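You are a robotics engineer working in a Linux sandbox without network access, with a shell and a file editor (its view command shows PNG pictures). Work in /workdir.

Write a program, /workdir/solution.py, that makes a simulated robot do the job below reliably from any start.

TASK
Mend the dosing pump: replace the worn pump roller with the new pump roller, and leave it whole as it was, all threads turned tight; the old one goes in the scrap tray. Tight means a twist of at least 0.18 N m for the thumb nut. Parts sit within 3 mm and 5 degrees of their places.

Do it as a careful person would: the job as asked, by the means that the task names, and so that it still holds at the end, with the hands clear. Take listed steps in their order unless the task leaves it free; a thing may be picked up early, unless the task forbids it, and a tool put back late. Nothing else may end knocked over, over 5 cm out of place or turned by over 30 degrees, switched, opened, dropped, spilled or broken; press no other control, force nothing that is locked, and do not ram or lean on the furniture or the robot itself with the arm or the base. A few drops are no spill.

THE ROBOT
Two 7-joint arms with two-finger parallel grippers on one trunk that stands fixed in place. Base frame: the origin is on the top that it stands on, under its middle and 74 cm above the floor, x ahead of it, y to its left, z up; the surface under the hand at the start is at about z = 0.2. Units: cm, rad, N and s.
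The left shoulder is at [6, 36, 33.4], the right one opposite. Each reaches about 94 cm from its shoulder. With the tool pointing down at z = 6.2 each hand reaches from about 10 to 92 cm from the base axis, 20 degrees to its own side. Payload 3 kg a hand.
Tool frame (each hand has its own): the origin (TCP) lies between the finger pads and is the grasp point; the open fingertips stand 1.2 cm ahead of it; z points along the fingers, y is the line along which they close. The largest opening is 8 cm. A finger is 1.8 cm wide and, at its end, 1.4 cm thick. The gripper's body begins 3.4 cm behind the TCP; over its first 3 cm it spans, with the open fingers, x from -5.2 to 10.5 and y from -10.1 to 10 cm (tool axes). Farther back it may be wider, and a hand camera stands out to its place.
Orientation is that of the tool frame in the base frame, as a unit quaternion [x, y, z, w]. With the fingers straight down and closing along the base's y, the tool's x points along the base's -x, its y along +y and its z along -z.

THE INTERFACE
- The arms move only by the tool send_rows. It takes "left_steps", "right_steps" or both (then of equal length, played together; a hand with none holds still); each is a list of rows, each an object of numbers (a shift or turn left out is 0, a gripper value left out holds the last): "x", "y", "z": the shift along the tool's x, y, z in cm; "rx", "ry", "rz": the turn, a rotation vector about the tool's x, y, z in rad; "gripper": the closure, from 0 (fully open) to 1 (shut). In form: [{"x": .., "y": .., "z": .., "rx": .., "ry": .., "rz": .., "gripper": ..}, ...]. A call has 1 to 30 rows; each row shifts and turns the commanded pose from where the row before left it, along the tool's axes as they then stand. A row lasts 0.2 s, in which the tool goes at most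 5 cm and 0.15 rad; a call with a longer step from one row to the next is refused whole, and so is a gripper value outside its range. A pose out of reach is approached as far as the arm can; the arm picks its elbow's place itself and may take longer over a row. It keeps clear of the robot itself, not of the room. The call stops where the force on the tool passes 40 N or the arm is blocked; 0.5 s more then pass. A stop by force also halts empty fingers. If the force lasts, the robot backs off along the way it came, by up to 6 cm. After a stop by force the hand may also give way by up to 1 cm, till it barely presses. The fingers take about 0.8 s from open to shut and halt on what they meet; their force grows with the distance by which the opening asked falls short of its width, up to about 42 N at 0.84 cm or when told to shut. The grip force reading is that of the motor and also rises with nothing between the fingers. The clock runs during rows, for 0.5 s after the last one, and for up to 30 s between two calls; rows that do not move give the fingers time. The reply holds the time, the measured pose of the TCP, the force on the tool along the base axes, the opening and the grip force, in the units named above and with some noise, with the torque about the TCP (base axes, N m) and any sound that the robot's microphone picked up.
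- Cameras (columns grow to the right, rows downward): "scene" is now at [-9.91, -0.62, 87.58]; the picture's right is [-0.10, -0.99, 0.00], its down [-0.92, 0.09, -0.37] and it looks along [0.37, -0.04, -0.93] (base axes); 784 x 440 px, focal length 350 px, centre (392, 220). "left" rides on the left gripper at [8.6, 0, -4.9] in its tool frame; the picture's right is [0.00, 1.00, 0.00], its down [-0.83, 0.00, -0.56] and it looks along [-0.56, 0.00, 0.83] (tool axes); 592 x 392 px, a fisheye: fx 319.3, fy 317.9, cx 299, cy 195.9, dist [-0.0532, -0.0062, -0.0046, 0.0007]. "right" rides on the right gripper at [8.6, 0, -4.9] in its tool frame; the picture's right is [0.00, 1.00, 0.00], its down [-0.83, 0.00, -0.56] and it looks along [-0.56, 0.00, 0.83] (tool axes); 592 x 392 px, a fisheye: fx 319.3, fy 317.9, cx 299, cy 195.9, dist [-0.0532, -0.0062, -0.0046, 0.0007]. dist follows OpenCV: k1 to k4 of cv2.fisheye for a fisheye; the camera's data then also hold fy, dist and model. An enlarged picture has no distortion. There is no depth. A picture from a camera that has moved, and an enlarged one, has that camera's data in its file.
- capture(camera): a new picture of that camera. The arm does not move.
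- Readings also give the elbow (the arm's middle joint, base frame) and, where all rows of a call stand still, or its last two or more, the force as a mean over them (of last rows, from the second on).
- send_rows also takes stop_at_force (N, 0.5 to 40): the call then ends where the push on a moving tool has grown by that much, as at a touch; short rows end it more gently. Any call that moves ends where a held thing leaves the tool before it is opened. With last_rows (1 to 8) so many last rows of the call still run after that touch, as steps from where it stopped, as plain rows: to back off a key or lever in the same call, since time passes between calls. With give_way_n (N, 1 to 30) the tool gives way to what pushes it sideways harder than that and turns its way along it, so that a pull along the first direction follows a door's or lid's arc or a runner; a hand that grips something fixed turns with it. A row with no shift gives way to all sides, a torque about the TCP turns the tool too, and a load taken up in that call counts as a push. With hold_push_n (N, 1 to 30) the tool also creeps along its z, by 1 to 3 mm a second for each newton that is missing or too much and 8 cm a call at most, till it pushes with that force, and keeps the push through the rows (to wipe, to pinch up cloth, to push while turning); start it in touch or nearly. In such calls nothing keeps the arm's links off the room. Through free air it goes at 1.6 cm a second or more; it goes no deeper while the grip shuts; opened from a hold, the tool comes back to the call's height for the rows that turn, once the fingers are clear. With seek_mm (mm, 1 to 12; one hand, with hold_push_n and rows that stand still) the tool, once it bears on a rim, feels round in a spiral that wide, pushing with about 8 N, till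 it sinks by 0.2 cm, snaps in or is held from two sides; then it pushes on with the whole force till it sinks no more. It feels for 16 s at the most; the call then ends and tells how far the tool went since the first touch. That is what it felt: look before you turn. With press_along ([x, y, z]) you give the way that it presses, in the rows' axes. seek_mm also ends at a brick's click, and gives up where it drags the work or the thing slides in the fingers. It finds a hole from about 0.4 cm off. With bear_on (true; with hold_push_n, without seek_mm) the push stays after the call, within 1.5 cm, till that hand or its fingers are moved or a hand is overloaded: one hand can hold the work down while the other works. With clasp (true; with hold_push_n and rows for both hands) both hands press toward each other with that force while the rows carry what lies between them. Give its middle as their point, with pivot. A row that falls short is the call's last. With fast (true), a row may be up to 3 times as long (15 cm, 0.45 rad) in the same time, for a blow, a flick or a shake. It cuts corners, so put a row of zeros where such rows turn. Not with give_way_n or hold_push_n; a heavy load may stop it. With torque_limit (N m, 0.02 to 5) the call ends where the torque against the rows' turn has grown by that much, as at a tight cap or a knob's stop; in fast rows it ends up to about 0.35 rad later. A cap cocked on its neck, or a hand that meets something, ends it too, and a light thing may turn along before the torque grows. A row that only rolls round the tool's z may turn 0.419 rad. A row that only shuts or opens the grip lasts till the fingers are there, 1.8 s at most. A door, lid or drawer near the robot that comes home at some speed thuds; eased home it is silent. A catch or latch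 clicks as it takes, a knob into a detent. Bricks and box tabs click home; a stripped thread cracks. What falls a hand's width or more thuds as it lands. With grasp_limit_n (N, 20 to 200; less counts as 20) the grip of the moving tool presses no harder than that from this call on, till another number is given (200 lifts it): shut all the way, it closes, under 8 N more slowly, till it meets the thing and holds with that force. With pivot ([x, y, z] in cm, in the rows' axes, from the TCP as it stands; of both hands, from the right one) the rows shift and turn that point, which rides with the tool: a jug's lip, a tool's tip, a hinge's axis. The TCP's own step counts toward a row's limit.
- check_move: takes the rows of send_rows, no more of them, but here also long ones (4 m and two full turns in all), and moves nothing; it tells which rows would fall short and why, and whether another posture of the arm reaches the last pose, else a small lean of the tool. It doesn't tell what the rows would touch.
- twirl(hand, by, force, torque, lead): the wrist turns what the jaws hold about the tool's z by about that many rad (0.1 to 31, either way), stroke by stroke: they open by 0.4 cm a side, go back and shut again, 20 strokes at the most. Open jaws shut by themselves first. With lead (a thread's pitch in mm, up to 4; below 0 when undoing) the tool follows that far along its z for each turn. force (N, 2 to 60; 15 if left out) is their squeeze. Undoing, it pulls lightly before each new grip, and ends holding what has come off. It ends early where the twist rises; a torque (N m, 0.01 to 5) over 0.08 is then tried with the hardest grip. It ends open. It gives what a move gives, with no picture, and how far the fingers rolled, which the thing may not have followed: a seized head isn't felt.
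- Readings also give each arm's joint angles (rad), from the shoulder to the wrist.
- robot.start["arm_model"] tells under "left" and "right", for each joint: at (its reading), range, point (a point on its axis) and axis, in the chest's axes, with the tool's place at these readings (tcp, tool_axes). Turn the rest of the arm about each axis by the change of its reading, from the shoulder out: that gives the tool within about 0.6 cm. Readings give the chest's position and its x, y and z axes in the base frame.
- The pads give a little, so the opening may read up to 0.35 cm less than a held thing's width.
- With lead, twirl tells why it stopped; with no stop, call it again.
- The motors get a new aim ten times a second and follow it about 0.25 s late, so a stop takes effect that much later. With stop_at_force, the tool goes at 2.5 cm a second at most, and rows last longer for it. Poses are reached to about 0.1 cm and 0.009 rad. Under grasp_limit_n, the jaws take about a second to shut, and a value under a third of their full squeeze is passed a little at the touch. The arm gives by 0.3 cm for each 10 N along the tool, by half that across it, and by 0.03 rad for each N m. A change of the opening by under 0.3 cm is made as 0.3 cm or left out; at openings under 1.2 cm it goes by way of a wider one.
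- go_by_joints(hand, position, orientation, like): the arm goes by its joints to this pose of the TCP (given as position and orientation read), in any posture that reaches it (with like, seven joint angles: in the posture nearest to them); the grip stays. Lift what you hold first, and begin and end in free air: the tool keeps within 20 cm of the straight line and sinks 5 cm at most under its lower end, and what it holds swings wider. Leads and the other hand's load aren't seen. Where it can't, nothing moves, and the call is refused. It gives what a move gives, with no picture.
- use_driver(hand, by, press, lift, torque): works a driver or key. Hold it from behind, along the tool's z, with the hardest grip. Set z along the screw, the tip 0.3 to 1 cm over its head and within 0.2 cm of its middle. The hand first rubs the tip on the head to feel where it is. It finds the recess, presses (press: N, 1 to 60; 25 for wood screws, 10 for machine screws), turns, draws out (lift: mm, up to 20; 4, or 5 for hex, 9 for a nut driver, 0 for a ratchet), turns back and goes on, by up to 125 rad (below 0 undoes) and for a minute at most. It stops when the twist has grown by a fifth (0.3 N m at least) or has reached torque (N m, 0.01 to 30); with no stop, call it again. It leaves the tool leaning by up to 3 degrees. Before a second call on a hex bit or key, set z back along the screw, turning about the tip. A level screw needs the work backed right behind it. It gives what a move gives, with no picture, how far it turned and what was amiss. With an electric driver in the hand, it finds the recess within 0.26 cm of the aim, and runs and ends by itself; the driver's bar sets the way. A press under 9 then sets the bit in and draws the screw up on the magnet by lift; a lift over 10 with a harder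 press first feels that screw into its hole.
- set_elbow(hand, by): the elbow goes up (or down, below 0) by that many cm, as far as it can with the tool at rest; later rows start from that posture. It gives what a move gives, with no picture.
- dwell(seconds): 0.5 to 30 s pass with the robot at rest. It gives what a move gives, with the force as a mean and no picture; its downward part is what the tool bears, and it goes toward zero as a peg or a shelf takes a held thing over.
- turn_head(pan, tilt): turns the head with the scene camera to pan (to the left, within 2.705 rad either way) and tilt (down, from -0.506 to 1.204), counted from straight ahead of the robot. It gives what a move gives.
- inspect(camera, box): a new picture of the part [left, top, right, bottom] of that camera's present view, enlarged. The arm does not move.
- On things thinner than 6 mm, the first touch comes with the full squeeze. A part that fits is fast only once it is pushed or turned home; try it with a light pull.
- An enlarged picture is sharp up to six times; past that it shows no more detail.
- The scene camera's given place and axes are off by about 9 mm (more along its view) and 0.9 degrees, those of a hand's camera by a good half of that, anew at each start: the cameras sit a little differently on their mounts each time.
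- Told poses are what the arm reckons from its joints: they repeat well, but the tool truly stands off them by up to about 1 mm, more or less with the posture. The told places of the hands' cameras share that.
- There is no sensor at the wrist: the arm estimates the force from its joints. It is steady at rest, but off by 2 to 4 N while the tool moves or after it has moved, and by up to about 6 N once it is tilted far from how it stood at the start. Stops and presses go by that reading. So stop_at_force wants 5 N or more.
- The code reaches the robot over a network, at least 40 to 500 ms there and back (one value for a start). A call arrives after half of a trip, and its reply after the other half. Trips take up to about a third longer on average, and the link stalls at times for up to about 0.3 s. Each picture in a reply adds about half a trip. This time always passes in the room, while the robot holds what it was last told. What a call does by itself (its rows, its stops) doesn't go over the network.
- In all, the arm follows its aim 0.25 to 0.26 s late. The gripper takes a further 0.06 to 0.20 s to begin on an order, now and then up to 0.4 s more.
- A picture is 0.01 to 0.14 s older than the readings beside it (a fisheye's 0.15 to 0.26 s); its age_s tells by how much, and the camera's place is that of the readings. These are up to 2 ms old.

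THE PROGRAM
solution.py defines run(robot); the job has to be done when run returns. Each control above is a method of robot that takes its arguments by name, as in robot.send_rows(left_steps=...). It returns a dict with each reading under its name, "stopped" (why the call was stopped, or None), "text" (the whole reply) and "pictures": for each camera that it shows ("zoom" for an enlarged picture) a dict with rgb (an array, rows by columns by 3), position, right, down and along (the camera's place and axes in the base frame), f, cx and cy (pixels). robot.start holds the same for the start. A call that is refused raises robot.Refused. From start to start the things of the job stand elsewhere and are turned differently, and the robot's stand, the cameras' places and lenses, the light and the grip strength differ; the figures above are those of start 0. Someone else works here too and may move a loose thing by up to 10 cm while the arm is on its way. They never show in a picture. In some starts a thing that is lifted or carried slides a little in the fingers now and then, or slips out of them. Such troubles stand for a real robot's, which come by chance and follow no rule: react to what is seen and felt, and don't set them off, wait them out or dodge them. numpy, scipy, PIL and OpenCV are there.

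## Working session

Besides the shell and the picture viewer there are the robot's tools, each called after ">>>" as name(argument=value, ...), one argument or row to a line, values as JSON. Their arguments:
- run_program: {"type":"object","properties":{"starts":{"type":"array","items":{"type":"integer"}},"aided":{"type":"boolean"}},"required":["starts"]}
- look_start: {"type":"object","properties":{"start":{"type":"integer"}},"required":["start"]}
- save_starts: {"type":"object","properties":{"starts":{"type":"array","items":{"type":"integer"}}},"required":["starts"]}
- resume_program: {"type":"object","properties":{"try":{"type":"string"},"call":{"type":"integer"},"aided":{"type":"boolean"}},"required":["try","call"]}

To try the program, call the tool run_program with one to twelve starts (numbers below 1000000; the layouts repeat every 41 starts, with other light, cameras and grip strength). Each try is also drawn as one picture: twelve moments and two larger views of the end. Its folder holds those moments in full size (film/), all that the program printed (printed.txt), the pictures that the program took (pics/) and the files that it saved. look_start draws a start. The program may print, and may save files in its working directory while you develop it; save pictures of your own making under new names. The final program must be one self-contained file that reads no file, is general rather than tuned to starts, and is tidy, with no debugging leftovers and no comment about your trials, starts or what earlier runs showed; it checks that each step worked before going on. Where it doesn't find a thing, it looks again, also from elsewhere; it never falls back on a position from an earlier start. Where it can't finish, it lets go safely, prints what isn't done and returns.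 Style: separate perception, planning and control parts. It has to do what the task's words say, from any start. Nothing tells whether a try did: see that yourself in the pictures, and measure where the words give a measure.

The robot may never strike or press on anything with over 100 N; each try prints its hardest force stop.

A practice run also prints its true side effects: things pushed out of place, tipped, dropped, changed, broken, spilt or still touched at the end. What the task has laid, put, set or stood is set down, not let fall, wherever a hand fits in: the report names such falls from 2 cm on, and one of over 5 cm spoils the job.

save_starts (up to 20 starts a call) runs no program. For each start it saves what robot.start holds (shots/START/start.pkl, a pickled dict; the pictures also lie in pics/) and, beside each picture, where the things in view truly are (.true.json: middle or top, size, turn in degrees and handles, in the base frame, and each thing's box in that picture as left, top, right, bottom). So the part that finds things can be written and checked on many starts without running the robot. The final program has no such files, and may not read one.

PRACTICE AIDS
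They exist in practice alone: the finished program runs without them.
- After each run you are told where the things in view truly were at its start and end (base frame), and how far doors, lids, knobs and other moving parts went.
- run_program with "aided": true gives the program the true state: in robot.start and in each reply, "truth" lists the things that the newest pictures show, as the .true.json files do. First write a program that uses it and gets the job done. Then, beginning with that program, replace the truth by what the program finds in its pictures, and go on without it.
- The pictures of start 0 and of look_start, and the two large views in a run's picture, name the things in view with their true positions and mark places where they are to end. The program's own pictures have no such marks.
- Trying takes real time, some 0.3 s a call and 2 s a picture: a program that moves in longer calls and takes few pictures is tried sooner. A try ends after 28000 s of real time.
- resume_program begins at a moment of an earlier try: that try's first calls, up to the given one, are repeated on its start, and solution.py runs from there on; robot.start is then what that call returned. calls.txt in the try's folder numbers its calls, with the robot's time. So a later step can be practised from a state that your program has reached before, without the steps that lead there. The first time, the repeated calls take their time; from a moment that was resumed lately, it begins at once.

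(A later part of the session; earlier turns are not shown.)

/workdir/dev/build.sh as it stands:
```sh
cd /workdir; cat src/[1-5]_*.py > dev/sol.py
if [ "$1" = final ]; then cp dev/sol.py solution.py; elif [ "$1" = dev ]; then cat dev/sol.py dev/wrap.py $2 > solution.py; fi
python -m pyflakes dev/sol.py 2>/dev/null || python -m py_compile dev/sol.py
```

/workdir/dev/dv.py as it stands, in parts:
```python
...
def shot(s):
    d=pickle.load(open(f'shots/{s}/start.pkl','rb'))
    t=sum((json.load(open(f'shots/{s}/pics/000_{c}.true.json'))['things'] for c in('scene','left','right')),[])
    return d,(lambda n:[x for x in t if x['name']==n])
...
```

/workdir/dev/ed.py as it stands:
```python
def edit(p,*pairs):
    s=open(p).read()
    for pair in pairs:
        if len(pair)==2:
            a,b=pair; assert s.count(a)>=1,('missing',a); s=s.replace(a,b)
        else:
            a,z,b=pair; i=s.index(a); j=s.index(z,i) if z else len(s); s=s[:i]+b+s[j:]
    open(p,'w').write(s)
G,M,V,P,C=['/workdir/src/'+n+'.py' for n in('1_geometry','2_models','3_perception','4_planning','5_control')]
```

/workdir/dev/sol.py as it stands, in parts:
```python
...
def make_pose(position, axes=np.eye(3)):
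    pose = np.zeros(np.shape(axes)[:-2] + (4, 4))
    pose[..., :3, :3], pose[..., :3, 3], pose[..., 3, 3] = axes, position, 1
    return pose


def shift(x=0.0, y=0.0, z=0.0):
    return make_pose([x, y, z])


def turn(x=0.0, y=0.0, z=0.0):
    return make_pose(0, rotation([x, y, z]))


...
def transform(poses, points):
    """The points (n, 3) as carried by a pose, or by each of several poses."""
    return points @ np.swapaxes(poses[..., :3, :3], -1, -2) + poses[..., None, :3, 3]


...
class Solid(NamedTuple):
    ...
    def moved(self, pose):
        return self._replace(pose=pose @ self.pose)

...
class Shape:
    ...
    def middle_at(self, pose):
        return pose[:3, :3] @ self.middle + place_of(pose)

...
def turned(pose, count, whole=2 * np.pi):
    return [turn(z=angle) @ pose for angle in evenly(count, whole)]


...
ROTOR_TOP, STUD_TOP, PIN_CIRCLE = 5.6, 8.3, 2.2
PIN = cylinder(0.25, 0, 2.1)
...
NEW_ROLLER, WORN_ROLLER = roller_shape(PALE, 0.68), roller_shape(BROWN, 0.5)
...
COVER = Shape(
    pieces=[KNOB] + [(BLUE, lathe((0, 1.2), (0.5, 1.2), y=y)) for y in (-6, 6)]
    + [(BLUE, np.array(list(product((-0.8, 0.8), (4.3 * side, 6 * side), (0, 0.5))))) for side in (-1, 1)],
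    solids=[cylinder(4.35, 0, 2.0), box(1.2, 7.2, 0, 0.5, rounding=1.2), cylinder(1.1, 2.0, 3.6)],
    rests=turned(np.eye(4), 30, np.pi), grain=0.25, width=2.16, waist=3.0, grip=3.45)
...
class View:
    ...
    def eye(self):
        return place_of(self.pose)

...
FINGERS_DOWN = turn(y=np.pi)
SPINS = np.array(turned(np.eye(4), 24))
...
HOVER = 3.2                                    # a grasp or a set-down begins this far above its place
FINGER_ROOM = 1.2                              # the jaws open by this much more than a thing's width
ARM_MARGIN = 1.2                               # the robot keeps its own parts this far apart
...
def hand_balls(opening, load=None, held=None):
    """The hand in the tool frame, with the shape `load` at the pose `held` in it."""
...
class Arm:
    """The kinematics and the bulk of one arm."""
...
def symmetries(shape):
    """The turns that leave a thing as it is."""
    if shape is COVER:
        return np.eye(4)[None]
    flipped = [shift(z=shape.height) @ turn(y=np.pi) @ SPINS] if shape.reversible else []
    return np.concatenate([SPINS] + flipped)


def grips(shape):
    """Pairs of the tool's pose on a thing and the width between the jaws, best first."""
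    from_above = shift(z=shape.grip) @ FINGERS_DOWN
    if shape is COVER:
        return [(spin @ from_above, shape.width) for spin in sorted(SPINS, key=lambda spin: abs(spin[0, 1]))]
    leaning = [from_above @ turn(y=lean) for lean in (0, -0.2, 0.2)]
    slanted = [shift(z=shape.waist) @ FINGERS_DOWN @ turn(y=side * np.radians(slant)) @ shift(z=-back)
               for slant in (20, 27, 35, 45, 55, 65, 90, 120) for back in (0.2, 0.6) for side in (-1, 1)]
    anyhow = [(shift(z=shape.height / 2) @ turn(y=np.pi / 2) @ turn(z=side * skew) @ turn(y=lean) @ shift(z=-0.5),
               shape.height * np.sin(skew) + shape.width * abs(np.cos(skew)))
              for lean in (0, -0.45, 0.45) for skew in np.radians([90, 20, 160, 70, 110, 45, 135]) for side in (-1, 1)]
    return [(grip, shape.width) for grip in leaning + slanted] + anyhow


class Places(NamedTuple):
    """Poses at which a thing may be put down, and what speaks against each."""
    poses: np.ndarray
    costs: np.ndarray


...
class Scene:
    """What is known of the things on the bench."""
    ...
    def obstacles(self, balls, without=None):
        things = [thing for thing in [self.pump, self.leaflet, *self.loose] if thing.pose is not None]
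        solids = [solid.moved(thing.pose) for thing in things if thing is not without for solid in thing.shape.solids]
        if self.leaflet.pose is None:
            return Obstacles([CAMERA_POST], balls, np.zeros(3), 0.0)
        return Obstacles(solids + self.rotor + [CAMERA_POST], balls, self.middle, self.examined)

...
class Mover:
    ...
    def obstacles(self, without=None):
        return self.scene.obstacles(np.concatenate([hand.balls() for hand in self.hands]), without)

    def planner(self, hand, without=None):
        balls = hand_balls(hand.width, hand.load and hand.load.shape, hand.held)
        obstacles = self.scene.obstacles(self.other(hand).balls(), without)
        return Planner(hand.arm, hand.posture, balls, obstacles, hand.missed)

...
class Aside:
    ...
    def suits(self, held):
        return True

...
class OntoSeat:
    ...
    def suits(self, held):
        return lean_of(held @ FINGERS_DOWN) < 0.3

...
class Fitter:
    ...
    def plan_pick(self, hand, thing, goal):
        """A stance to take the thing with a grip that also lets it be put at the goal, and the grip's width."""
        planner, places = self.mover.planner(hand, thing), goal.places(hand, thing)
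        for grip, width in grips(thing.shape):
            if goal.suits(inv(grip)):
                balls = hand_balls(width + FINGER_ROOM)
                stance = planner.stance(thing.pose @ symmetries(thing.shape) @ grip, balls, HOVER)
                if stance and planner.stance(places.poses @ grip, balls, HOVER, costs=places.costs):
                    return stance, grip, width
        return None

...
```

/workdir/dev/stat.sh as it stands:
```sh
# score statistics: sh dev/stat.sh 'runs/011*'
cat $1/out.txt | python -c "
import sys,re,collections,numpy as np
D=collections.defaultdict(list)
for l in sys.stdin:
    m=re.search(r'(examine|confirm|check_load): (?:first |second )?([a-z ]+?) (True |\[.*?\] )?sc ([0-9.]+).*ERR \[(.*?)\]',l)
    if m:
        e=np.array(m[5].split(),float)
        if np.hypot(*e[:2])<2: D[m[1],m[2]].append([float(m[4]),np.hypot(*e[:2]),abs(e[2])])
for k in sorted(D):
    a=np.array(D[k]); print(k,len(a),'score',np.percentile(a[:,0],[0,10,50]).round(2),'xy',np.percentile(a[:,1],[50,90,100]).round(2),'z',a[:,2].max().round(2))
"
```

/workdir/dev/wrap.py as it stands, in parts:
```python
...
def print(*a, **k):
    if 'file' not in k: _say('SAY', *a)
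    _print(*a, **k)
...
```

```bash
cd /workdir && cat > dev/t15.py <<'EOF'
from dv import *
for s in map(int,sys.argv[1:]):
    d,T=shot(s); sc=Scene(); sc.leaflet.pose=shift(80); c=T('pump cover')[0]; P=make_pose([*c['centre'][:2],.2])@turn(z=np.radians(c['yaw']+90)); sc.pump.pose=P
    w=P@shift(-2.2,0,ROTOR_TOP); sc.rotor=[WORN_ROLLER.solids[0].moved(P@sp@inv(P)@w) for sp in SPINS[8::8]]+[PIN.moved(w)]
    n=min(T('pump roller'),key=lambda x:x['centre'][2]); R=make_pose(np.add(n['centre'],[0,0,-1.1]))
    arm=Arm(d,'left'); ob=sc.obstacles(np.array([[500,0,0,1.]])); H=hand_balls(3.2)
    for slant in range(-35,60,5):
        best=[]
        for z in (1.3,1.7,2.1,2.4):
          for side in (0,-.15,.15):
            poses=R@np.array(turned(np.eye(4),72))@shift(z=z)@FINGERS_DOWN@turn(y=np.radians(slant))@turn(x=side)
            room=ob.room(H,poses); p=transform(poses,H[:,:3])
            tr_=((cdist(p.reshape(-1,3),arm.trunk[:,:3])-arm.trunk[:,3]).min(1).reshape(72,-1)-H[:,3]).min(1)-ARM_MARGIN
            k=np.where(room>.1,tr_,-99).argmax()
            if room[k]>.1: best.append((round(tr_[k],2),z,side,k*5,round(room[k],2)))
        print(s,slant,*[tuple(map(float,b)) for b in sorted(best)[::-1][:1]+[b for b in sorted(best)[::-1] if b[2]==0][:3]])
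EOF
python dev/t15.py 11 17
```

```text
11 -35 (1.44, 2.4, -0.15, 150.0, 0.15) (-4.23, 2.4, 0.0, 210.0, 0.11)
11 -30 (1.22, 2.1, -0.15, 150.0, 0.26) (-5.03, 2.4, 0.0, 215.0, 0.52) (-5.11, 2.1, 0.0, 215.0, 0.45) (-5.21, 1.7, 0.0, 215.0, 0.36)
11 -25 (0.67, 2.1, -0.15, 150.0, 0.42) (-2.21, 2.4, 0.0, 75.0, 0.44) (-2.27, 2.1, 0.0, 75.0, 0.43) (-2.34, 1.7, 0.0, 75.0, 0.25)
11 -20 (0.45, 2.4, 0.0, 170.0, 0.16) (0.45, 2.4, 0.0, 170.0, 0.16) (-2.65, 2.1, 0.0, 75.0, 0.4) (-2.73, 1.7, 0.0, 75.0, 0.38)
11 -15 (0.2, 2.4, 0.15, 155.0, 0.15) (0.06, 2.4, 0.0, 170.0, 0.37) (-0.03, 1.7, 0.0, 155.0, 0.17) (-0.06, 2.1, 0.0, 160.0, 0.25)
11 -10 (-0.19, 2.1, 0.15, 155.0, 0.36) (-0.37, 2.1, 0.0, 165.0, 0.34) (-0.39, 1.7, 0.0, 160.0, 0.25) (-0.42, 2.4, 0.0, 165.0, 0.63)
11 -5 (-0.39, 2.1, 0.15, 160.0, 0.15) (-0.82, 1.7, 0.0, 165.0, 0.28) (-0.83, 2.4, 0.0, 100.0, 0.22) (-0.85, 2.1, 0.0, 165.0, 0.63)
11 0 (-0.85, 2.1, 0.15, 160.0, 0.49) (-1.38, 2.4, 0.0, 165.0, 1.18) (-1.39, 2.1, 0.0, 165.0, 0.9) (-1.4, 1.7, 0.0, 165.0, 0.5)
11 5 (-1.5, 2.4, 0.15, 160.0, 0.78) (-1.83, 1.7, 0.0, 105.0, 0.37) (-1.9, 2.1, 0.0, 105.0, 0.51) (-1.94, 2.4, 0.0, 105.0, 0.65)
11 10 (-1.61, 2.1, 0.15, 265.0, 0.45) (-2.01, 2.4, 0.0, 265.0, 1.13) (-2.02, 2.1, 0.0, 265.0, 0.83) (-2.09, 1.7, 0.0, 265.0, 0.43)
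11 15 (-1.08, 2.1, 0.15, 265.0, 0.43) (-1.76, 2.4, 0.0, 265.0, 1.01) (-1.77, 2.1, 0.0, 265.0, 0.8) (-1.78, 1.7, 0.0, 265.0, 0.4)
11 20 (-0.58, 2.1, 0.15, 265.0, 0.23) (-1.49, 2.4, 0.0, 265.0, 0.45) (-1.52, 2.1, 0.0, 265.0, 0.3) (-1.55, 1.7, 0.0, 265.0, 0.19)
11 25 (-1.98, 2.4, 0.15, 285.0, 0.18) (-2.21, 2.4, 0.0, 255.0, 0.41) (-2.27, 2.1, 0.0, 255.0, 0.37) (-2.34, 1.7, 0.0, 255.0, 0.25)
11 30 (-1.89, 2.4, 0.15, 295.0, 0.25) (-2.45, 2.4, 0.0, 300.0, 0.14) (-2.61, 2.1, 0.0, 305.0, 0.18) (-2.69, 1.7, 0.0, 320.0, 0.36)
11 35 (-1.29, 2.4, -0.15, 325.0, 0.11) (-1.6, 2.4, 0.0, 320.0, 0.25) (-1.67, 2.1, 0.0, 320.0, 0.12) (-4.85, 1.7, 0.0, 150.0, 0.36)
11 40 (-0.67, 2.4, 0.15, 310.0, 0.17) (-4.0, 2.4, 0.0, 30.0, 0.4) (-4.06, 2.1, 0.0, 30.0, 0.38) (-4.79, 1.7, 0.0, 35.0, 0.37)
11 45 (-3.51, 2.4, 0.15, 20.0, 0.59) (-3.77, 2.4, 0.0, 30.0, 0.51) (-3.82, 2.1, 0.0, 30.0, 0.33) (-4.58, 1.7, 0.0, 35.0, 0.38)
11 50 (-3.27, 2.4, 0.15, 20.0, 0.49) (-3.54, 2.4, 0.0, 30.0, 0.49) (-3.58, 2.1, 0.0, 30.0, 0.31) (-3.62, 1.7, 0.0, 30.0, 0.11)
11 55 (-3.04, 2.4, 0.15, 20.0, 0.4) (-3.32, 2.4, 0.0, 30.0, 0.45) (-3.35, 2.1, 0.0, 30.0, 0.21)
17 -35
17 -30 (0.96, 2.1, -0.15, 105.0, 0.23) (0.88, 1.7, 0.0, 115.0, 0.16) (0.82, 2.1, 0.0, 115.0, 0.49) (0.79, 2.4, 0.0, 115.0, 0.49)
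17 -25 (0.52, 2.1, -0.15, 95.0, 0.22) (0.31, 1.7, 0.0, 115.0, 0.16) (0.25, 2.1, 0.0, 115.0, 0.56) (0.21, 2.4, 0.0, 115.0, 0.56)
17 -20 (0.27, 2.1, -0.15, 85.0, 0.22) (-0.21, 1.7, 0.0, 85.0, 0.18) (-0.26, 2.1, 0.0, 85.0, 0.58) (-0.3, 2.4, 0.0, 160.0, 0.45)
17 -15 (-0.2, 2.1, -0.15, 85.0, 0.23) (-0.63, 2.1, 0.0, 85.0, 0.6) (-0.64, 1.7, 0.0, 85.0, 0.2) (-0.67, 2.4, 0.0, 160.0, 0.82)
17 -10 (-0.59, 2.1, -0.15, 90.0, 0.25) (-1.08, 1.7, 0.0, 155.0, 0.23) (-1.09, 2.1, 0.0, 155.0, 0.55) (-1.14, 2.4, 0.0, 155.0, 0.75)
17 -5 (-1.08, 2.4, -0.15, 90.0, 0.58) (-1.56, 1.7, 0.0, 155.0, 0.26) (-1.6, 2.1, 0.0, 155.0, 0.66) (-1.62, 2.4, 0.0, 155.0, 0.96)
17 0 (-1.56, 2.1, 0.15, 150.0, 0.32) (-2.09, 2.1, 0.0, 90.0, 0.7) (-2.1, 1.7, 0.0, 90.0, 0.3) (-2.11, 2.4, 0.0, 90.0, 1.0)
17 5 (-2.25, 2.1, 0.15, 145.0, 0.28) (-2.58, 1.7, 0.0, 150.0, 0.26) (-2.65, 2.1, 0.0, 150.0, 0.66) (-2.7, 2.4, 0.0, 150.0, 0.96)
17 10 (-2.1, 2.1, 0.15, 255.0, 0.25) (-2.67, 2.4, 0.0, 350.0, 0.93) (-2.68, 2.1, 0.0, 350.0, 0.63) (-2.71, 1.7, 0.0, 255.0, 0.23)
17 15 (-1.62, 2.4, 0.15, 255.0, 0.53) (-2.49, 2.4, 0.0, 350.0, 0.9) (-2.5, 2.1, 0.0, 350.0, 0.6) (-2.5, 1.7, 0.0, 350.0, 0.2)
17 20 (-1.3, 2.4, -0.15, 350.0, 0.52) (-2.25, 2.4, 0.0, 350.0, 0.88) (-2.27, 2.1, 0.0, 350.0, 0.58) (-2.3, 1.7, 0.0, 350.0, 0.18)
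17 25 (-1.0, 2.4, -0.15, 350.0, 0.52) (-1.92, 2.4, 0.0, 350.0, 0.86) (-1.96, 2.1, 0.0, 350.0, 0.56) (-2.0, 1.7, 0.0, 350.0, 0.16)
17 30 (-0.63, 2.4, -0.15, 350.0, 0.53) (-1.51, 2.4, 0.0, 350.0, 0.86) (-1.56, 2.1, 0.0, 350.0, 0.56) (-1.61, 1.7, 0.0, 350.0, 0.16)
17 35 (-0.2, 2.4, -0.15, 350.0, 0.55) (-1.03, 2.4, 0.0, 350.0, 0.86) (-1.09, 2.1, 0.0, 350.0, 0.56) (-1.16, 1.7, 0.0, 350.0, 0.16)
17 40 (0.06, 2.4, -0.15, 345.0, 0.58) (-0.5, 2.4, 0.0, 350.0, 0.87) (-0.56, 2.1, 0.0, 350.0, 0.57) (-0.63, 1.7, 0.0, 350.0, 0.17)
17 45 (0.32, 2.4, -0.15, 340.0, 0.61) (-0.11, 2.4, 0.0, 345.0, 0.88) (-0.12, 2.1, 0.0, 345.0, 0.58) (-0.18, 1.7, 0.0, 345.0, 0.18)
17 50 (0.83, 2.1, -0.15, 325.0, 0.36) (0.45, 2.1, 0.0, 325.0, 0.47) (0.41, 2.4, 0.0, 330.0, 0.61) (0.38, 1.7, 0.0, 325.0, 0.2)
17 55 (1.43, 2.4, -0.15, 310.0, 0.2) (1.32, 2.4, 0.0, 305.0, 0.31)
```

```bash
cd /workdir/dev && cat > a.py <<'EOF'
from ed import *
edit(P,
("""    slanted = [shift(z=shape.waist)""","""    anyhow =""",
"""    slanted = [shift(z=shape.waist) @ FINGERS_DOWN @ turn(y=side * slant) @ shift(z=-back)
               for slant in np.radians([20, 27, 35, 45, 55, 65, 90, 120])
               for back in (0.2, 0.6, (shape.grip - shape.waist) * abs(np.cos(slant))) for side in (-1, 1)]
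"""),
("""class Places(NamedTuple):""","""def sways(thing):
    \"\"\"How the jaws may lean to one side as they shut; a small thing on the bench simply leans along.\"\"\"
    loose = thing.shape is not COVER and thing.shape.middle_at(thing.pose)[2] < 3
    return np.array([turn(x=lean) for lean in ((0, -0.15, 0.15) if loose else (0,))])


class Places(NamedTuple):"""))
edit(C,
("""        for grip, width in grips(thing.shape):
            if goal.suits(inv(grip)):
                balls = hand_balls(width + FINGER_ROOM)
                stance = planner.stance(thing.pose @ symmetries(thing.shape) @ grip, balls, HOVER)
""","""        for sway, (grip, width) in product(sways(thing), grips(thing.shape)):
            if goal.suits(inv(grip)):
                balls = hand_balls(width + FINGER_ROOM)
                stance = planner.stance(thing.pose @ symmetries(thing.shape) @ grip @ sway, balls, HOVER)
"""))
EOF
python a.py; cd ..; sh dev/build.sh; (OMP_NUM_THREADS=1 python dev/mock.py 17 13 > dev/m1.txt &  OMP_NUM_THREADS=1 python dev/mock.py 11 26 >dev/m2.txt; wait); cut -c1-300 dev/m1.txt dev/m2.txt; sh dev/build.sh dev
```

```text
17 right cpu 24 swings 26 small baseline new roller 0.34small baseline new roller 0.34  [right slant -27 cost 7.7]  new roll>Aside[14 10]
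13 right cpu 22 swings 58   [right slant -11 cost 6.8]
11 right cpu 25 swings 45 small baseline new roller 0.34small baseline new roller 0.34  [right slant -20 cost 7.8]  new roll>Aside[  8 -10]
26 right cpu 21 swings 23 small baseline new roller 0.34small baseline new roller 0.34  [right slant -11 cost 7.8]
```

```bash
cd /workdir && grep -c "def sways" solution.py && grep -c "probe.pkl" solution.py; tail -5 solution.py
```

```text
1
0
    global _OUT
    _OUT = open('out.txt', 'w')
    try: _main(_Robot(robot))
    except Exception: _tb.print_exc(file=_OUT); _print('EXCEPTION')
    _OUT.close(); _pickle.dump(_LOG, open('log.pkl', 'wb'))
```

>>> run_program(
  starts=[28,17,4,11,13,23],
  aided=true,
)

```text
start 28: the program ran to its end; ended at 1508 s after 521 calls; force stops 0; side effects: none; picture: runs/014_start28/film.png
truly, at the start (base frame, cm): pump roller middle [24.0, 56.2, 1.3], turned 125.0 degrees; pump roller middle [32.1, 33.6, 6.9], turned -90.0 degrees; pump roller middle [32.1, 37.4, 6.9], turned -90.0 degrees; pump cover middle [31.0, 35.5, 8.6], turned -90.0 degrees; thumb nut middle [31.0, 41.5, 9.1], turned -90.0 degrees; thumb nut middle [31.0, 29.5, 9.1], turned -90.0 degrees; worn pump roller middle [28.8, 35.5, 6.9], turned -90.0 degrees; doser scrap top [34.9, 18.0, 0.6], turned -102.0 degrees; cutlery cup middle [83.0, -7.5, 20.3], turned -90.0 degrees; saucer middle [84.0, 8.0, 14.9], turned -90.0 degrees; flushing cap middle [41.7, 2.0, 1.0], turned -90.0 degrees; wash arm middle [48.5, -6.2, 1.5], turned -90.0 degrees; dosing pump leaflet middle [56.9, 33.7, 13.5], turned -94.0 degrees; coffee cup middle [86.2, 21.1, 17.3], turned -20.0 degrees; drive jet middle [41.7, -3.5, 1.1], turned -90.0 degrees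; wash jet middle [41.7, -9.0, 1.1], turned -90.0 degrees
truly, at the end (base frame, cm): pump roller middle [28.8, 35.5, 6.9], turned 118.0 degrees; pump roller middle [32.1, 33.6, 6.9], turned -90.0 degrees; pump roller middle [32.1, 37.4, 6.9], turned -90.0 degrees; pump cover middle [31.0, 35.6, 8.6], turned -90.0 degrees; thumb nut middle [31.0, 41.5, 9.1], turned 22.0 degrees; thumb nut middle [31.0, 29.5, 9.1], turned -92.0 degrees; worn pump roller middle [35.0, 17.9, 1.7], turned -118.0 degrees; doser scrap top [34.9, 18.0, 0.6], turned -102.0 degrees; dosing pump leaflet middle [56.9, 33.7, 13.5], turned -94.0 degrees; coffee cup middle [86.2, 21.1, 17.3], turned -20.0 degrees; saucer middle [84.0, 8.0, 14.9], turned -90.0 degrees; onion end middle [85.1, 39.1, 15.9], turned -70.0 degrees; scrap tray middle [34.9, 18.0, 1.3], turned -102.0 degrees
Done: look round.
Trying again, as the second thumb nut does not come off.
Done: take off the nuts.
Done: take off the cover.
Done: scrap the worn roller.
Done: fit the new roller.
Done: put the cover back.
Done: screw the nuts tight.

start 17: the program ran to its end; ended at 1241 s after 476 calls; force stops 0; side effects: none; picture: runs/014_start17/film.png
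truly, at the start (base frame, cm): pump roller middle [13.3, 24.4, 1.1], turned -4.0 degrees; pump roller middle [27.1, 8.6, 6.9], turned -90.0 degrees; pump roller middle [27.1, 12.4, 6.9], turned -90.0 degrees; pump cover middle [26.0, 10.5, 8.6], turned -90.0 degrees; thumb nut middle [26.0, 16.5, 9.1], turned -90.0 degrees; thumb nut middle [26.0, 4.5, 9.1], turned -90.0 degrees; worn pump roller middle [23.8, 10.5, 6.9], turned -90.0 degrees; doser scrap top [30.8, -8.8, 0.6], turned -75.0 degrees; dosing pump leaflet middle [53.9, 17.3, 13.5], turned -88.0 degrees; coffee cup middle [81.2, -3.9, 17.3], turned -20.0 degrees; onion end middle [80.0, 14.1, 15.9], turned -70.0 degrees; dinner plate middle [83.5, 16.5, 15.2], turned -50.0 degrees; cabbage stalk middle [83.0, 19.0, 16.0], turned -90.0 degrees; carrot end middle [85.9, 13.2, 15.8], turned -79.0 degrees; saucer middle [79.0, -17.0, 14.9], turned -90.0 degrees; scrap tray middle [30.8, -8.8, 1.3], turned -75.0 degrees
truly, at the end (base frame, cm): pump roller middle [23.8, 10.5, 6.9], turned -7.0 degrees; pump roller middle [27.1, 8.6, 6.9], turned -90.0 degrees; pump roller middle [27.1, 12.4, 6.9], turned -90.0 degrees; pump cover middle [25.9, 10.5, 8.6], turned -90.0 degrees; thumb nut middle [26.0, 16.5, 9.1], turned -94.0 degrees; thumb nut middle [26.0, 4.5, 9.1], turned 100.0 degrees; worn pump roller middle [30.7, -8.8, 1.7], turned 157.0 degrees; doser scrap top [30.8, -8.8, 0.6], turned -75.0 degrees; dosing pump leaflet middle [53.9, 17.3, 13.5], turned -88.0 degrees; scrap tray middle [30.8, -8.8, 1.3], turned -75.0 degrees
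Done: look round.
Done: take off the nuts.
Done: take off the cover.
Done: scrap the worn roller.
Done: fit the new roller.
Done: put the cover back.
Done: screw the nuts tight.

start 4: the program ran to its end; ended at 1974 s after 831 calls; force stops 1, the hardest at 58 N; side effects: none; picture: runs/014_start4/film.png
truly, at the start (base frame, cm): pump roller middle [19.1, 62.6, 1.1], turned -137.0 degrees; pump roller middle [32.1, 43.6, 6.9], turned -90.0 degrees; pump roller middle [32.1, 47.4, 6.9], turned -90.0 degrees; pump cover middle [31.0, 45.5, 8.6], turned -90.0 degrees; thumb nut middle [31.0, 51.5, 9.1], turned -90.0 degrees; thumb nut middle [31.0, 39.5, 9.1], turned -90.0 degrees; worn pump roller middle [28.8, 45.5, 6.9], turned -90.0 degrees; doser scrap top [28.3, 26.5, 0.6], turned -66.0 degrees; wash arm middle [48.5, 3.8, 1.5], turned -90.0 degrees; dosing pump leaflet middle [54.5, 49.1, 13.5], turned -90.0 degrees; spray arms leaflet middle [62.9, -13.0, 13.5], turned -90.0 degrees; wash jet middle [41.7, 1.0, 1.1], turned -90.0 degrees; drive jet middle [41.7, 6.5, 1.1], turned -90.0 degrees; wash jet middle [41.7, -4.5, 1.1], turned -90.0 degrees; flushing cap middle [41.7, 12.0, 1.0], turned -90.0 degrees; flushing cap middle [34.2, 9.5, 1.0], turned -90.0 degrees
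truly, at the end (base frame, cm): pump roller middle [28.8, 45.5, 6.9], turned -159.0 degrees; pump roller middle [32.1, 43.6, 6.9], turned -90.0 degrees; pump roller middle [32.1, 47.4, 6.9], turned -90.0 degrees; pump cover middle [31.0, 45.4, 8.6], turned -90.0 degrees; thumb nut middle [31.0, 51.5, 9.1], turned -36.0 degrees; thumb nut middle [31.0, 39.5, 9.1], turned 153.0 degrees; worn pump roller middle [28.4, 26.3, 1.7], turned -143.0 degrees; doser scrap top [28.3, 26.5, 0.6], turned -66.0 degrees; dosing pump leaflet middle [54.6, 48.9, 13.5], turned -90.0 degrees; onion end middle [85.0, 49.2, 15.9], turned -70.0 degrees; coffee cup middle [86.2, 31.1, 17.3], turned -20.0 degrees; dinner plate middle [88.5, 51.5, 15.2], turned -50.0 degrees; carrot end middle [90.9, 48.2, 15.8], turned -79.0 degrees
Trying again, as the left arm was stopped: it finds no way.
Done: look round.
Trying again, as the left hand does not get to its place.
Trying again, as the first thumb nut does not come off.
Done: take off the nuts.
Done: take off the cover.
Done: scrap the worn roller.
Done: fit the new roller.
Trying again, as the cover has slipped out of the fingers.
Done: put the cover back.
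Trying again, as the first thumb nut does not come off.
Done: screw the nuts tight.

start 11: the program ran to its end; ended at 1536 s after 563 calls; force stops 0; side effects: none; picture: runs/014_start11/film.png
truly, at the start (base frame, cm): pump roller middle [15.9, 25.4, 1.3], turned -116.0 degrees; pump roller middle [22.1, 8.6, 6.9], turned -90.0 degrees; pump roller middle [22.1, 12.4, 6.9], turned -90.0 degrees; pump cover middle [21.0, 10.5, 8.6], turned -90.0 degrees; thumb nut middle [21.0, 16.5, 9.1], turned -90.0 degrees; thumb nut middle [21.0, 4.5, 9.1], turned -90.0 degrees; worn pump roller middle [18.8, 10.5, 6.9], turned -90.0 degrees; doser scrap top [20.8, -6.9, 0.6], turned -117.0 degrees; onion end middle [75.0, 14.1, 15.9], turned -70.0 degrees; coffee cup middle [76.2, -3.9, 17.3], turned -20.0 degrees; dosing pump leaflet middle [42.4, 15.6, 13.5], turned -91.0 degrees; dinner plate middle [78.5, 16.5, 15.2], turned -50.0 degrees; cabbage stalk middle [78.0, 19.0, 16.0], turned -90.0 degrees; carrot end middle [80.9, 13.2, 15.8], turned -79.0 degrees; saucer middle [74.0, -17.0, 14.9], turned -90.0 degrees; soup bowl middle [90.5, -6.5, 17.2], turned -90.0 degrees
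truly, at the end (base frame, cm): pump roller middle [18.8, 10.5, 6.9], turned 57.0 degrees; pump roller middle [22.1, 8.6, 6.9], turned -90.0 degrees; pump roller middle [22.1, 12.4, 6.9], turned -90.0 degrees; pump cover middle [21.0, 10.5, 8.6], turned -90.0 degrees; thumb nut middle [21.0, 16.5, 9.1], turned 6.0 degrees; thumb nut middle [21.0, 4.5, 9.1], turned -126.0 degrees; worn pump roller middle [20.8, -7.0, 1.7], turned -25.0 degrees; doser scrap top [20.8, -6.9, 0.6], turned -117.0 degrees; dosing pump leaflet middle [42.4, 15.6, 13.5], turned -91.0 degrees; scrap tray middle [20.8, -6.9, 1.3], turned -117.0 degrees
Done: look round.
Done: take off the nuts.
Done: take off the cover.
Done: scrap the worn roller.
Done: fit the new roller.
Done: put the cover back.
Trying again, as the first thumb nut has slipped out of the fingers.
Done: screw the nuts tight.

start 13: the program ran to its end; ended at 1241 s after 458 calls; force stops 0; side effects: none; picture: runs/014_start13/film.png
truly, at the start (base frame, cm): pump roller middle [15.8, 24.8, 1.1], turned 79.0 degrees; pump roller middle [27.1, 8.6, 6.9], turned -90.0 degrees; pump roller middle [27.1, 12.4, 6.9], turned -90.0 degrees; pump cover middle [26.0, 10.5, 8.6], turned -90.0 degrees; thumb nut middle [26.0, 16.5, 9.1], turned -90.0 degrees; thumb nut middle [26.0, 4.5, 9.1], turned -90.0 degrees; worn pump roller middle [23.8, 10.5, 6.9], turned -90.0 degrees; doser scrap top [25.5, -9.6, 0.6], turned -126.0 degrees; coffee cup middle [81.2, -3.9, 17.3], turned -20.0 degrees; saucer middle [79.0, -17.0, 14.9], turned -90.0 degrees; onion end middle [80.0, 14.1, 15.9], turned -70.0 degrees; carrot end middle [85.9, 13.2, 15.8], turned -79.0 degrees; dinner plate middle [83.5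, 16.5, 15.2], turned -50.0 degrees; cabbage stalk middle [83.0, 19.0, 16.0], turned -90.0 degrees; soup bowl middle [95.5, -6.5, 17.2], turned -90.0 degrees; water glass middle [93.0, -20.2, 19.8], turned -90.0 degrees
truly, at the end (base frame, cm): pump roller middle [23.8, 10.5, 6.9], turned 75.0 degrees; pump roller middle [27.1, 8.5, 6.9], turned -90.0 degrees; pump roller middle [27.1, 12.4, 6.9], turned -85.0 degrees; pump cover middle [25.9, 10.5, 8.6], turned -90.0 degrees; thumb nut middle [26.0, 16.5, 9.1], turned -103.0 degrees; thumb nut middle [26.0, 4.5, 9.1], turned -146.0 degrees; worn pump roller middle [25.5, -9.7, 1.7], turned 146.0 degrees; doser scrap top [25.5, -9.6, 0.6], turned -126.0 degrees; dosing pump leaflet middle [46.8, 19.6, 13.5], turned -95.0 degrees; scrap tray middle [25.5, -9.6, 1.3], turned -126.0 degrees
Done: look round.
Done: take off the nuts.
Done: take off the cover.
Done: scrap the worn roller.
Done: fit the new roller.
Done: put the cover back.
Done: screw the nuts tight.

start 23: the program ran to its end; ended at 1708 s after 706 calls; force stops 0; side effects: none; picture: runs/014_start23/film.png
truly, at the start (base frame, cm): pump roller middle [17.8, 60.9, 1.1], turned -12.0 degrees; pump roller middle [32.1, 33.6, 6.9], turned -90.0 degrees; pump roller middle [32.1, 37.4, 6.9], turned -90.0 degrees; pump cover middle [31.0, 35.5, 8.6], turned -90.0 degrees; thumb nut middle [31.0, 41.5, 9.1], turned -90.0 degrees; thumb nut middle [31.0, 29.5, 9.1], turned -90.0 degrees; worn pump roller middle [28.8, 35.5, 6.9], turned -90.0 degrees; doser scrap top [21.9, 19.0, 0.6], turned -73.0 degrees; dosing pump leaflet middle [55.8, 44.8, 13.5], turned -90.0 degrees; flushing cap middle [41.7, 2.0, 1.0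], turned -90.0 degrees; wash arm middle [48.5, -6.2, 1.5], turned -90.0 degrees; drive jet middle [41.7, -3.5, 1.1], turned -90.0 degrees; wash jet middle [41.7, -9.0, 1.1], turned -90.0 degrees; flushing cap middle [34.2, -0.5, 1.0], turned -90.0 degrees; cutlery cup middle [83.0, -7.5, 20.3], turned -90.0 degrees; wash jet middle [41.7, -14.5, 1.1], turned -90.0 degrees
truly, at the end (base frame, cm): pump roller middle [28.8, 35.5, 6.9], turned 120.0 degrees; pump roller middle [32.1, 33.6, 6.9], turned -90.0 degrees; pump roller middle [32.1, 37.4, 6.9], turned -90.0 degrees; pump cover middle [31.0, 35.4, 8.6], turned -90.0 degrees; thumb nut middle [31.0, 41.5, 9.1], turned -143.0 degrees; thumb nut middle [31.0, 29.5, 9.1], turned 178.0 degrees; worn pump roller middle [21.7, 19.0, 1.7], turned -148.0 degrees; doser scrap top [21.9, 19.0, 0.6], turned -73.0 degrees; dosing pump leaflet middle [55.8, 44.8, 13.5], turned -90.0 degrees; coffee cup middle [86.2, 21.1, 17.3], turned -20.0 degrees; saucer middle [84.0, 8.0, 14.9], turned -90.0 degrees; onion end middle [85.0, 39.2, 15.9], turned -70.0 degrees
Done: look round.
Trying again, as the second thumb nut has slipped out of the fingers.
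Done: take off the nuts.
Done: take off the cover.
Done: scrap the worn roller.
Done: fit the new roller.
Done: put the cover back.
Trying again, as the second thumb nut has slipped out of the fingers.
Trying again, as the second thumb nut has slipped out of the fingers.
Trying again, as the second thumb nut has slipped out of the fingers.
Done: screw the nuts tight.
```

```bash
cd /workdir; grep -nE "STOP" runs/014_start4/out.txt | grep -v "as much as was asked" | cut -c1-330; grep -E "twirl" runs/014_start28/out.txt runs/014_start4/out.txt runs/014_start23/out.txt -h| sed -E "s/\{'by': (-?)[^}]*\}/\1/; s/ +/ /g" | cut -c1-200; python dev/refus.py 'runs/014*' | grep -v None; sh dev/stat.sh 'runs/014*'
```

```text
199:[641]    .187 twirl l 0 {'by': -18.85, 'force': 25, 'lead': -1.0} [31.01 51.52 11.52] F [ 0.  -0.9 -1.8] Mz -0.17 w 2.52 q [ 0.02 -0.29 -0.76  3.03 -0.56  0.37  1.76] -3.84 STOP it has come off its thread and is still held 
247:[870]    .236 twirl l 0 {'by': -18.85, 'force': 25, 'lead': -1.0} [31.02 39.45 11.66] F [-1.3 -0.7 -1.3] Mz -0.14 w 2.49 q [-1.94 -0.47  1.56  2.77 -2.18 -0.58  1.68] -6.283 STOP it has come off its thread and is still held 
432:[1111]    .440 send_rows l 7 {'stop_at_force': 35} [ 6.92 62.    6.5 ] F [-1.1 -0.4  0.3] Mz -0.01 w 0.0 q [-2.33  0.38  1.04  2.74  2.11 -0.38 -2.5 ]  STOP stopped in row 7 (left hand): the held thing left the tool; the commanded pose is now the measured one 
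482:[1176]    .488 send_rows l 5 {'hold_push_n': 15, 'seek_mm': 3, 'press_along': [0.004054569833920504, 0.0018824074832691547, 0.9999900084528492]} [30.99 45.43 10.22] F [-1.3 -0.5  1.8] Mz 0.0 w 2.04 q [-1.45  0.38  1.3   2.68  2.31 -0.5  -2.61]  STOP stopped in row 5 (left hand): it sank and bears again, or is held from two s
529:[1242]    .537 twirl l 0 {'by': 18.85, 'force': 25, 'lead': 1.0, 'torque': 0.3} [30.96 51.68 11.01] F [-9.2 17.2 -0.1] Mz -0.11 w 2.55 q [-2.65  0.55  1.73  2.95 -0.89  0.59 -0.83] 1.082 STOP the arm was blocked; the commanded pose is now the measured one 
530:[1243]    .538 send_rows l 2 {} [30.97 51.67 11.1 ] F [-1.3  1.1  0.3] Mz -0.13 w 3.53 q [-2.66  0.56  1.72  2.95 -0.87  0.59 -0.81]  STOP stopped in row 1 (left hand): the force on the tool passed its limit at 58 N (the readings are from after the stop); the commanded pose is now the measured one 
552:[1282]    .562 twirl l 0 {'by': -18.85, 'force': 25, 'lead': -1.0} [31.05 51.5  11.53] F [-0.7 -0.1  0.1] Mz -0.1 w 2.52 q [-2.8   0.43  1.95  3.   -0.88  0.47  1.63] -2.618 STOP it has come off its thread and is still held 
572:[1301]    .583 twirl l 0 {'by': 18.85, 'force': 25, 'lead': 1.0, 'torque': 0.3} [31.01 51.4  11.03] F [-1.  -1.6 -0.7] Mz 0.02 w 2.52 q [-2.77  0.39  1.94  2.99 -0.92  0.47  1.37] 0.0 STOP the wrist has no room to roll 
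606:[1378]    .620 twirl l 0 {'by': -18.85, 'force': 25, 'lead': -1.0} [31.   51.75 11.12] F [-0.2 -0.5 -0.1] Mz -0.06 w 0.0 q [ 0.38 -0.4  -1.22  2.98 -0.92  0.48 -1.26] -4.904 STOP the grip shut on nothing 
733:[1556]    .747 send_rows l 5 {'hold_push_n': 15, 'seek_mm': 3, 'press_along': [-0.009906684711556833, 0.004229146098592719, 0.9999419842777392]} [31.01 51.5  11.06] F [-0.8 -0.6  0.2] Mz 0.08 w 2.49 q [ 0.39 -0.41 -1.22  2.98 -0.95  0.49 -1.5 ]  STOP stopped in row 5 (left hand): it sank and bears again, or is held from two 
738:[1720]    .752 twirl l 0 {'by': 18.85, 'force': 25, 'lead': 1.0, 'torque': 0.3} [31.02 51.47 10.32] F [-0.6 -0.6  0.4] Mz -0.11 w 3.86 q [ 0.07 -0.22 -0.81  3.03 -0.59  0.29 -1.07] 5.445 STOP the twist at the wrist rose to the torque asked for 
792:[1943]    .809 twirl l 0 {'by': 18.85, 'force': 25, 'lead': 1.0, 'torque': 0.3} [30.98 39.43 10.29] F [-1.9 -1.4  0.7] Mz -0.04 w 3.86 q [-0.95  0.19  0.96  2.67  2.69 -0.39 -1.34] 3.386 STOP the twist at the wrist rose to the torque asked for 
[218] .107 twirl l 0 - [30.98 41.55 10.42] F [ 0. 0.2 -1. ] Mz -0.01 w 3.88 q [-0.9 0.17 0.75 2.63 2.87 -0.39 2.06] -6.458 
[296] .111 twirl l 0 - [30.99 41.45 10.92] F [-1.1 0.9 -0.7] Mz -0.02 w 3.86 q [-0.95 0.15 0.82 2.64 2.87 -0.4 1.72] -15.359 
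[371] .114 twirl l 0 - [30.99 41.53 11.15] F [-0.2 -0.5 -0.5] Mz -0.01 w 3.86 q [-0.96 0.14 0.83 2.64 2.87 -0.41 1.75] -15.708 
[390] .116 twirl l 0 - [31. 41.47 11.76] F [ 0.1 0.4 -1.4] Mz 0.02 w 2.45 q [-1.04 0.13 0.91 2.64 2.88 -0.43 1.57] -2.967 STOP it has come off its thread and is still held 
[508] .160 twirl l 0 - [31.02 29.54 10.54] F [-0.6 -0.4 -1.8] Mz 0.06 w 3.91 q [-0.32 0.16 0.66 2.63 2.87 -0.4 1.92] -8.168 
[580] .162 twirl l 0 - [31.03 29.58 10.88] F [-0.8 -0.2 0.9] Mz 0.01 w 3.97 q [-0.3 0.15 0.65 2.62 2.88 -0.41 2.06] -5.585 
[657] .164 twirl l 0 - [31.03 29.49 11.26] F [-0.1 0.7 -0.6] Mz -0.08 w 3.84 q [-0.41 0.15 0.75 2.62 2.87 -0.43 1.71] -15.359 
[691] .167 twirl l 0 - [31.05 29.71 11.31] F [-1.1 0. 0.5] Mz 0.04 w 2.47 q [-0.42 0.15 0.75 2.62 2.88 -0.43 2.06] -0.035 STOP the arm has no room for the strokes 
[756] .184 twirl l 0 - [30.98 29.46 11.62] F [ 0.9 -0.8 -0.6] Mz -0.12 w 2.45 q [-0.45 0.14 0.79 2.63 2.88 -0.43 1.66] -10.996 STOP it has come off its thread and is still held 
[1119] .441 twirl l 0 [31.02 41.5 10.85] F [ 0.2 0. -1.6] Mz 0.11 w 3.91 q [-1.47 0.48 1.5 2.76 2.14 -0.57 -3.26] 18.326 
[1185] .443 twirl l 0 [31.01 41.49 10.46] F [-0.2 -0.1 -1.3] Mz -0.06 w 3.91 q [-1.45 0.47 1.5 2.78 2.09 -0.56 -3.65] 6.632 
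[1256] .445 twirl l 0 [30.95 41.61 10.35] F [-0.9 0. -0.9] Mz 0.02 w 4.07 q [-0.86 0.17 0.75 2.64 2.8 -0.39 -0.74] 12.706 STOP the twist at the wrist rose to the torque asked for 
[1383] .500 twirl l 0 [31.02 29.52 10.99] F [-0.2 0.7 -0.3] Mz 0.02 w 3.86 q [-2.01 -0.18 2.15 2.64 -2.77 -0.41 -3.32] 17.279 
[1448] .502 twirl l 0 [31.09 29.54 10.79] F [-0.7 -0.2 -1.2] Mz -0.11 w 3.86 q [-2.03 -0.2 2.17 2.64 -2.76 -0.41 -3.33] 15.708 
[1485] .504 twirl l 0 [30.99 29.54 10.76] F [ 0.4 1.3 -1.2] Mz -0.11 w 3.86 q [-1.69 -0.39 1.72 2.72 -2.29 -0.51 -1.59] 4.555 STOP the twist at the wrist rose to the torque asked for 
[230] .132 twirl l 0 - [31.01 51.51 10.31] F [ 0.9 -0.2 0.2] Mz 0.02 w 3.92 q [-0.1 -0.19 -0.58 3.04 -0.39 0.28 2.09] -5.306 
[324] .156 twirl l 0 - [31.03 51.5 10.52] F [-0.3 1.5 -1.1] Mz -0.15 w 3.92 q [-0.01 -0.22 -0.7 3.03 -0.46 0.31 1.64] -6.301 
[388] .158 twirl l 0 - [31.1 51.58 10.82] F [-0.6 -1.3 -0.1] Mz 0.03 w 3.92 q [-0.05 -0.23 -0.65 3.03 -0.46 0.32 2.08] -5.271 
[462] .162 twirl l 0 - [31.01 51.54 11.15] F [-0.3 -0.3 0.4] Mz -0.05 w 3.89 q [-0.08 -0.24 -0.61 3.03 -0.42 0.35 1.68] -5.952 
[526] .164 twirl l 0 - [31.09 51.59 11.31] F [-0.8 -0.1 -0.5] Mz -0.11 w 3.95 q [-0.16 -0.24 -0.51 3.03 -0.36 0.36 2.07] -5.271 
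[591] .166 twirl l 0 - [31.04 51.52 11.83] F [-0.4 -0.6 0.9] Mz -0.08 w 3.84 q [-0.27 -0.26 -0.37 3.03 -0.24 0.39 2.08] -5.969 
[641] .187 twirl l 0 - [31.01 51.52 11.52] F [ 0. -0.9 -1.8] Mz -0.17 w 2.52 q [ 0.02 -0.29 -0.76 3.03 -0.56 0.37 1.76] -3.84 STOP it has come off its thread and is still held 
[761] .232 twirl l 0 - [31.08 39.49 10.68] F [-0.4 0. -0.7] Mz 0.01 w 3.89 q [-2.04 -0.48 1.64 2.77 -2.13 -0.58 1.77] -17.279 
[837] .234 twirl l 0 - [30.99 39.49 10.97] F [-0.9 0. -0.2] Mz 0.09 w 3.89 q [-1.98 -0.49 1.59 2.79 -2.11 -0.58 1.6 ] -15.533 
[870] .236 twirl l 0 - [31.02 39.45 11.66] F [-1.3 -0.7 -1.3] Mz -0.14 w 2.49 q [-1.94 -0.47 1.56 2.77 -2.18 -0.58 1.68] -6.283 STOP it has come off its thread and is still held 
[1242] .537 twirl l 0 [30.96 51.68 11.01] F [-9.2 17.2 -0.1] Mz -0.11 w 2.55 q [-2.65 0.55 1.73 2.95 -0.89 0.59 -0.83] 1.082 STOP the arm was blocked; the commanded pose is now the measured one 
[1282] .562 twirl l 0 - [31.05 51.5 11.53] F [-0.7 -0.1 0.1] Mz -0.1 w 2.52 q [-2.8 0.43 1.95 3. -0.88 0.47 1.63] -2.618 STOP it has come off its thread and is still held 
[1301] .583 twirl l 0 [31.01 51.4 11.03] F [-1. -1.6 -0.7] Mz 0.02 w 2.52 q [-2.77 0.39 1.94 2.99 -0.92 0.47 1.37] 0.0 STOP the wrist has no room to roll 
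[1378] .620 twirl l 0 - [31. 51.75 11.12] F [-0.2 -0.5 -0.1] Mz -0.06 w 0.0 q [ 0.38 -0.4 -1.22 2.98 -0.92 0.48 -1.26] -4.904 STOP the grip shut on nothing 
[1618] .748 twirl l 0 [31.01 51.41 10.73] F [-0.3 -0.3 -0.3] Mz -0.01 w 3.89 q [ 0.17 -0.27 -0.94 3.02 -0.7 0.35 -1.32] 15.359 
[1682] .750 twirl l 0 [30.98 51.53 10.47] F [ 0. -1.9 -0.1] Mz 0.08 w 3.89 q [ 0.31 -0.3 -1.14 3.01 -0.85 0.36 -2.27] 16.755 
[1720] .752 twirl l 0 [31.02 51.47 10.32] F [-0.6 -0.6 0.4] Mz -0.11 w 3.86 q [ 0.07 -0.22 -0.81 3.03 -0.59 0.29 -1.07] 5.445 STOP the twist at the wrist rose to the torque asked for 
[1841] .802 twirl l 0 [31.01 39.5 10.86] F [-1.8 -0.8 -0.9] Mz -0.07 w 3.86 q [-1.38 0.46 1.5 2.77 2.15 -0.57 -3.18] 18.326 
[1906] .805 twirl l 0 [31. 39.51 10.68] F [-0.8 -1.5 -0.7] Mz -0.08 w 3.86 q [-1.4 0.47 1.52 2.78 2.11 -0.57 -3.15] 15.708 
[1943] .809 twirl l 0 [30.98 39.43 10.29] F [-1.9 -1.4 0.7] Mz -0.04 w 3.86 q [-0.95 0.19 0.96 2.67 2.69 -0.39 -1.34] 3.386 STOP the twist at the wrist rose to the torque asked for 
[222] .102 twirl l 0 - [30.91 41.53 10.54] F [ 0.1 -0.1 0.3] Mz 0.14 w 3.9 q [ 1. 0.46 -1.49 2.77 -2.12 -0.56 1.65] -14.137 
[299] .104 twirl l 0 - [30.9 41.54 11.08] F [ 0.8 0.8 -0.8] Mz 0.23 w 3.97 q [ 1.05 0.47 -1.52 2.77 -2.14 -0.58 1.7 ] -15.708 
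[345] .106 twirl l 0 - [30.94 41.55 11.64] F [-0.5 -0.5 -1.2] Mz 0.2 w 2.46 q [ 1.09 0.45 -1.56 2.76 -2.18 -0.58 1.76] -9.425 STOP it has come off its thread and is still held 
[485] .157 twirl l 0 - [30.9 29.59 10.51] F [0.3 1.7 0.5] Mz 0.21 w 3.89 q [ 1.48 0.48 -1.48 2.76 -2.12 -0.58 1.6 ] -13.456 
[560] .159 twirl l 0 - [30.92 29.59 10.94] F [-0.6 -1. -1.2] Mz 0.12 w 3.88 q [ 1.53 0.48 -1.52 2.77 -2.13 -0.58 1.65] -15.708 
[607] .162 twirl l 0 - [30.92 29.55 11.67] F [ 1.4 0.4 -1. ] Mz 0.09 w 2.48 q [ 1.56 0.45 -1.55 2.75 -2.2 -0.58 1.72] -9.425 STOP it has come off its thread and is still held 
[1056] .444 twirl l 0 [31.01 41.51 10.73] F [-0.3 0.4 -0.2] Mz 0.06 w 3.86 q [ 1.67 -0.48 -1.65 2.76 2.15 -0.57 -3.28] 18.326 
[1119] .446 twirl l 0 [30.91 41.54 10.53] F [-0.1 0.4 0.1] Mz 0.08 w 3.86 q [ 1.71 -0.48 -1.69 2.75 2.16 -0.58 -3.31] 15.708 
[1155] .448 twirl l 0 [30.98 41.58 10.46] F [-0.1 1.5 1. ] Mz 0.13 w 3.87 q [ 2.05 -0.2 -2.15 2.66 2.71 -0.41 -0.39] 3.63 STOP the twist at the wrist rose to the torque asked for 
[1579] .683 twirl l 0 [30.93 29.51 10.76] F [-0.4 2.1 -0.2] Mz 0.12 w 3.86 q [-2.05 -0.18 2.19 2.65 -2.76 -0.41 -3.35] 17.279 
[1643] .685 twirl l 0 [31. 29.57 10.41] F [-0.1 0.8 -1.7] Mz 0.0 w 3.87 q [-2.07 -0.19 2.19 2.66 -2.71 -0.39 -3.43] 15.708 
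[1681] .689 twirl l 0 [30.97 29.48 10.25] F [-0.4 0.7 -0.4] Mz 0.21 w 3.87 q [-1.71 -0.39 1.72 2.75 -2.22 -0.49 -1.64] 4.538 STOP the twist at the wrist rose to the torque asked for 
014_start4 [9] l [ 2.69 -0.09 -0.54  0.64  0.36  1.92 -0.16] [-19.   7.  93.] cam/fore2:3.7 cam/foreside:4.6 hand/fore2:4.8 hand/foreside:5.9 ("the robot's body", '1.3 cm and 0.035 rad')
('check_load', 'cover') 43 score [0.14 0.35 0.52] xy [0.09 0.14 0.17] z 0.1
('check_load', 'new roller') 30 score [0.69 0.72 0.81] xy [0.06 0.11 0.13] z 0.14
('check_load', 'thumb nut') 118 score [0.56 0.7  0.84] xy [0.06 0.12 0.21] z 0.14
('check_load', 'worn roller') 18 score [0.65 0.67 0.74] xy [0.06 0.11 0.11] z 0.08
('confirm', 'cover') 13 score [0.33 0.39 0.63] xy [0.08 0.09 0.1 ] z 0.06
('confirm', 'new roller') 8 score [0.8  0.83 0.88] xy [0.05 0.08 0.11] z 0.07
('confirm', 'thumb nut') 40 score [0.76 0.86 0.93] xy [0.05 0.12 0.17] z 0.1
('confirm', 'worn roller') 6 score [0.75 0.76 0.78] xy [0.03 0.04 0.04] z 0.05
('examine', 'cover') 25 score [0.63 0.65 0.72] xy [0.05 0.11 0.12] z 0.06
('examine', 'new roller') 20 score [0.75 0.78 0.84] xy [0.05 0.09 0.11] z 0.07
('examine', 'scrap tray') 18 score [0.75 0.8  0.86] xy [0.17 0.23 0.3 ] z 0.76
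('examine', 'thumb nut') 64 score [0.7  0.88 0.93] xy [0.04 0.09 0.13] z 0.11
('examine', 'worn roller') 18 score [0.61 0.7  0.76] xy [0.04 0.06 0.08] z 0.06
```

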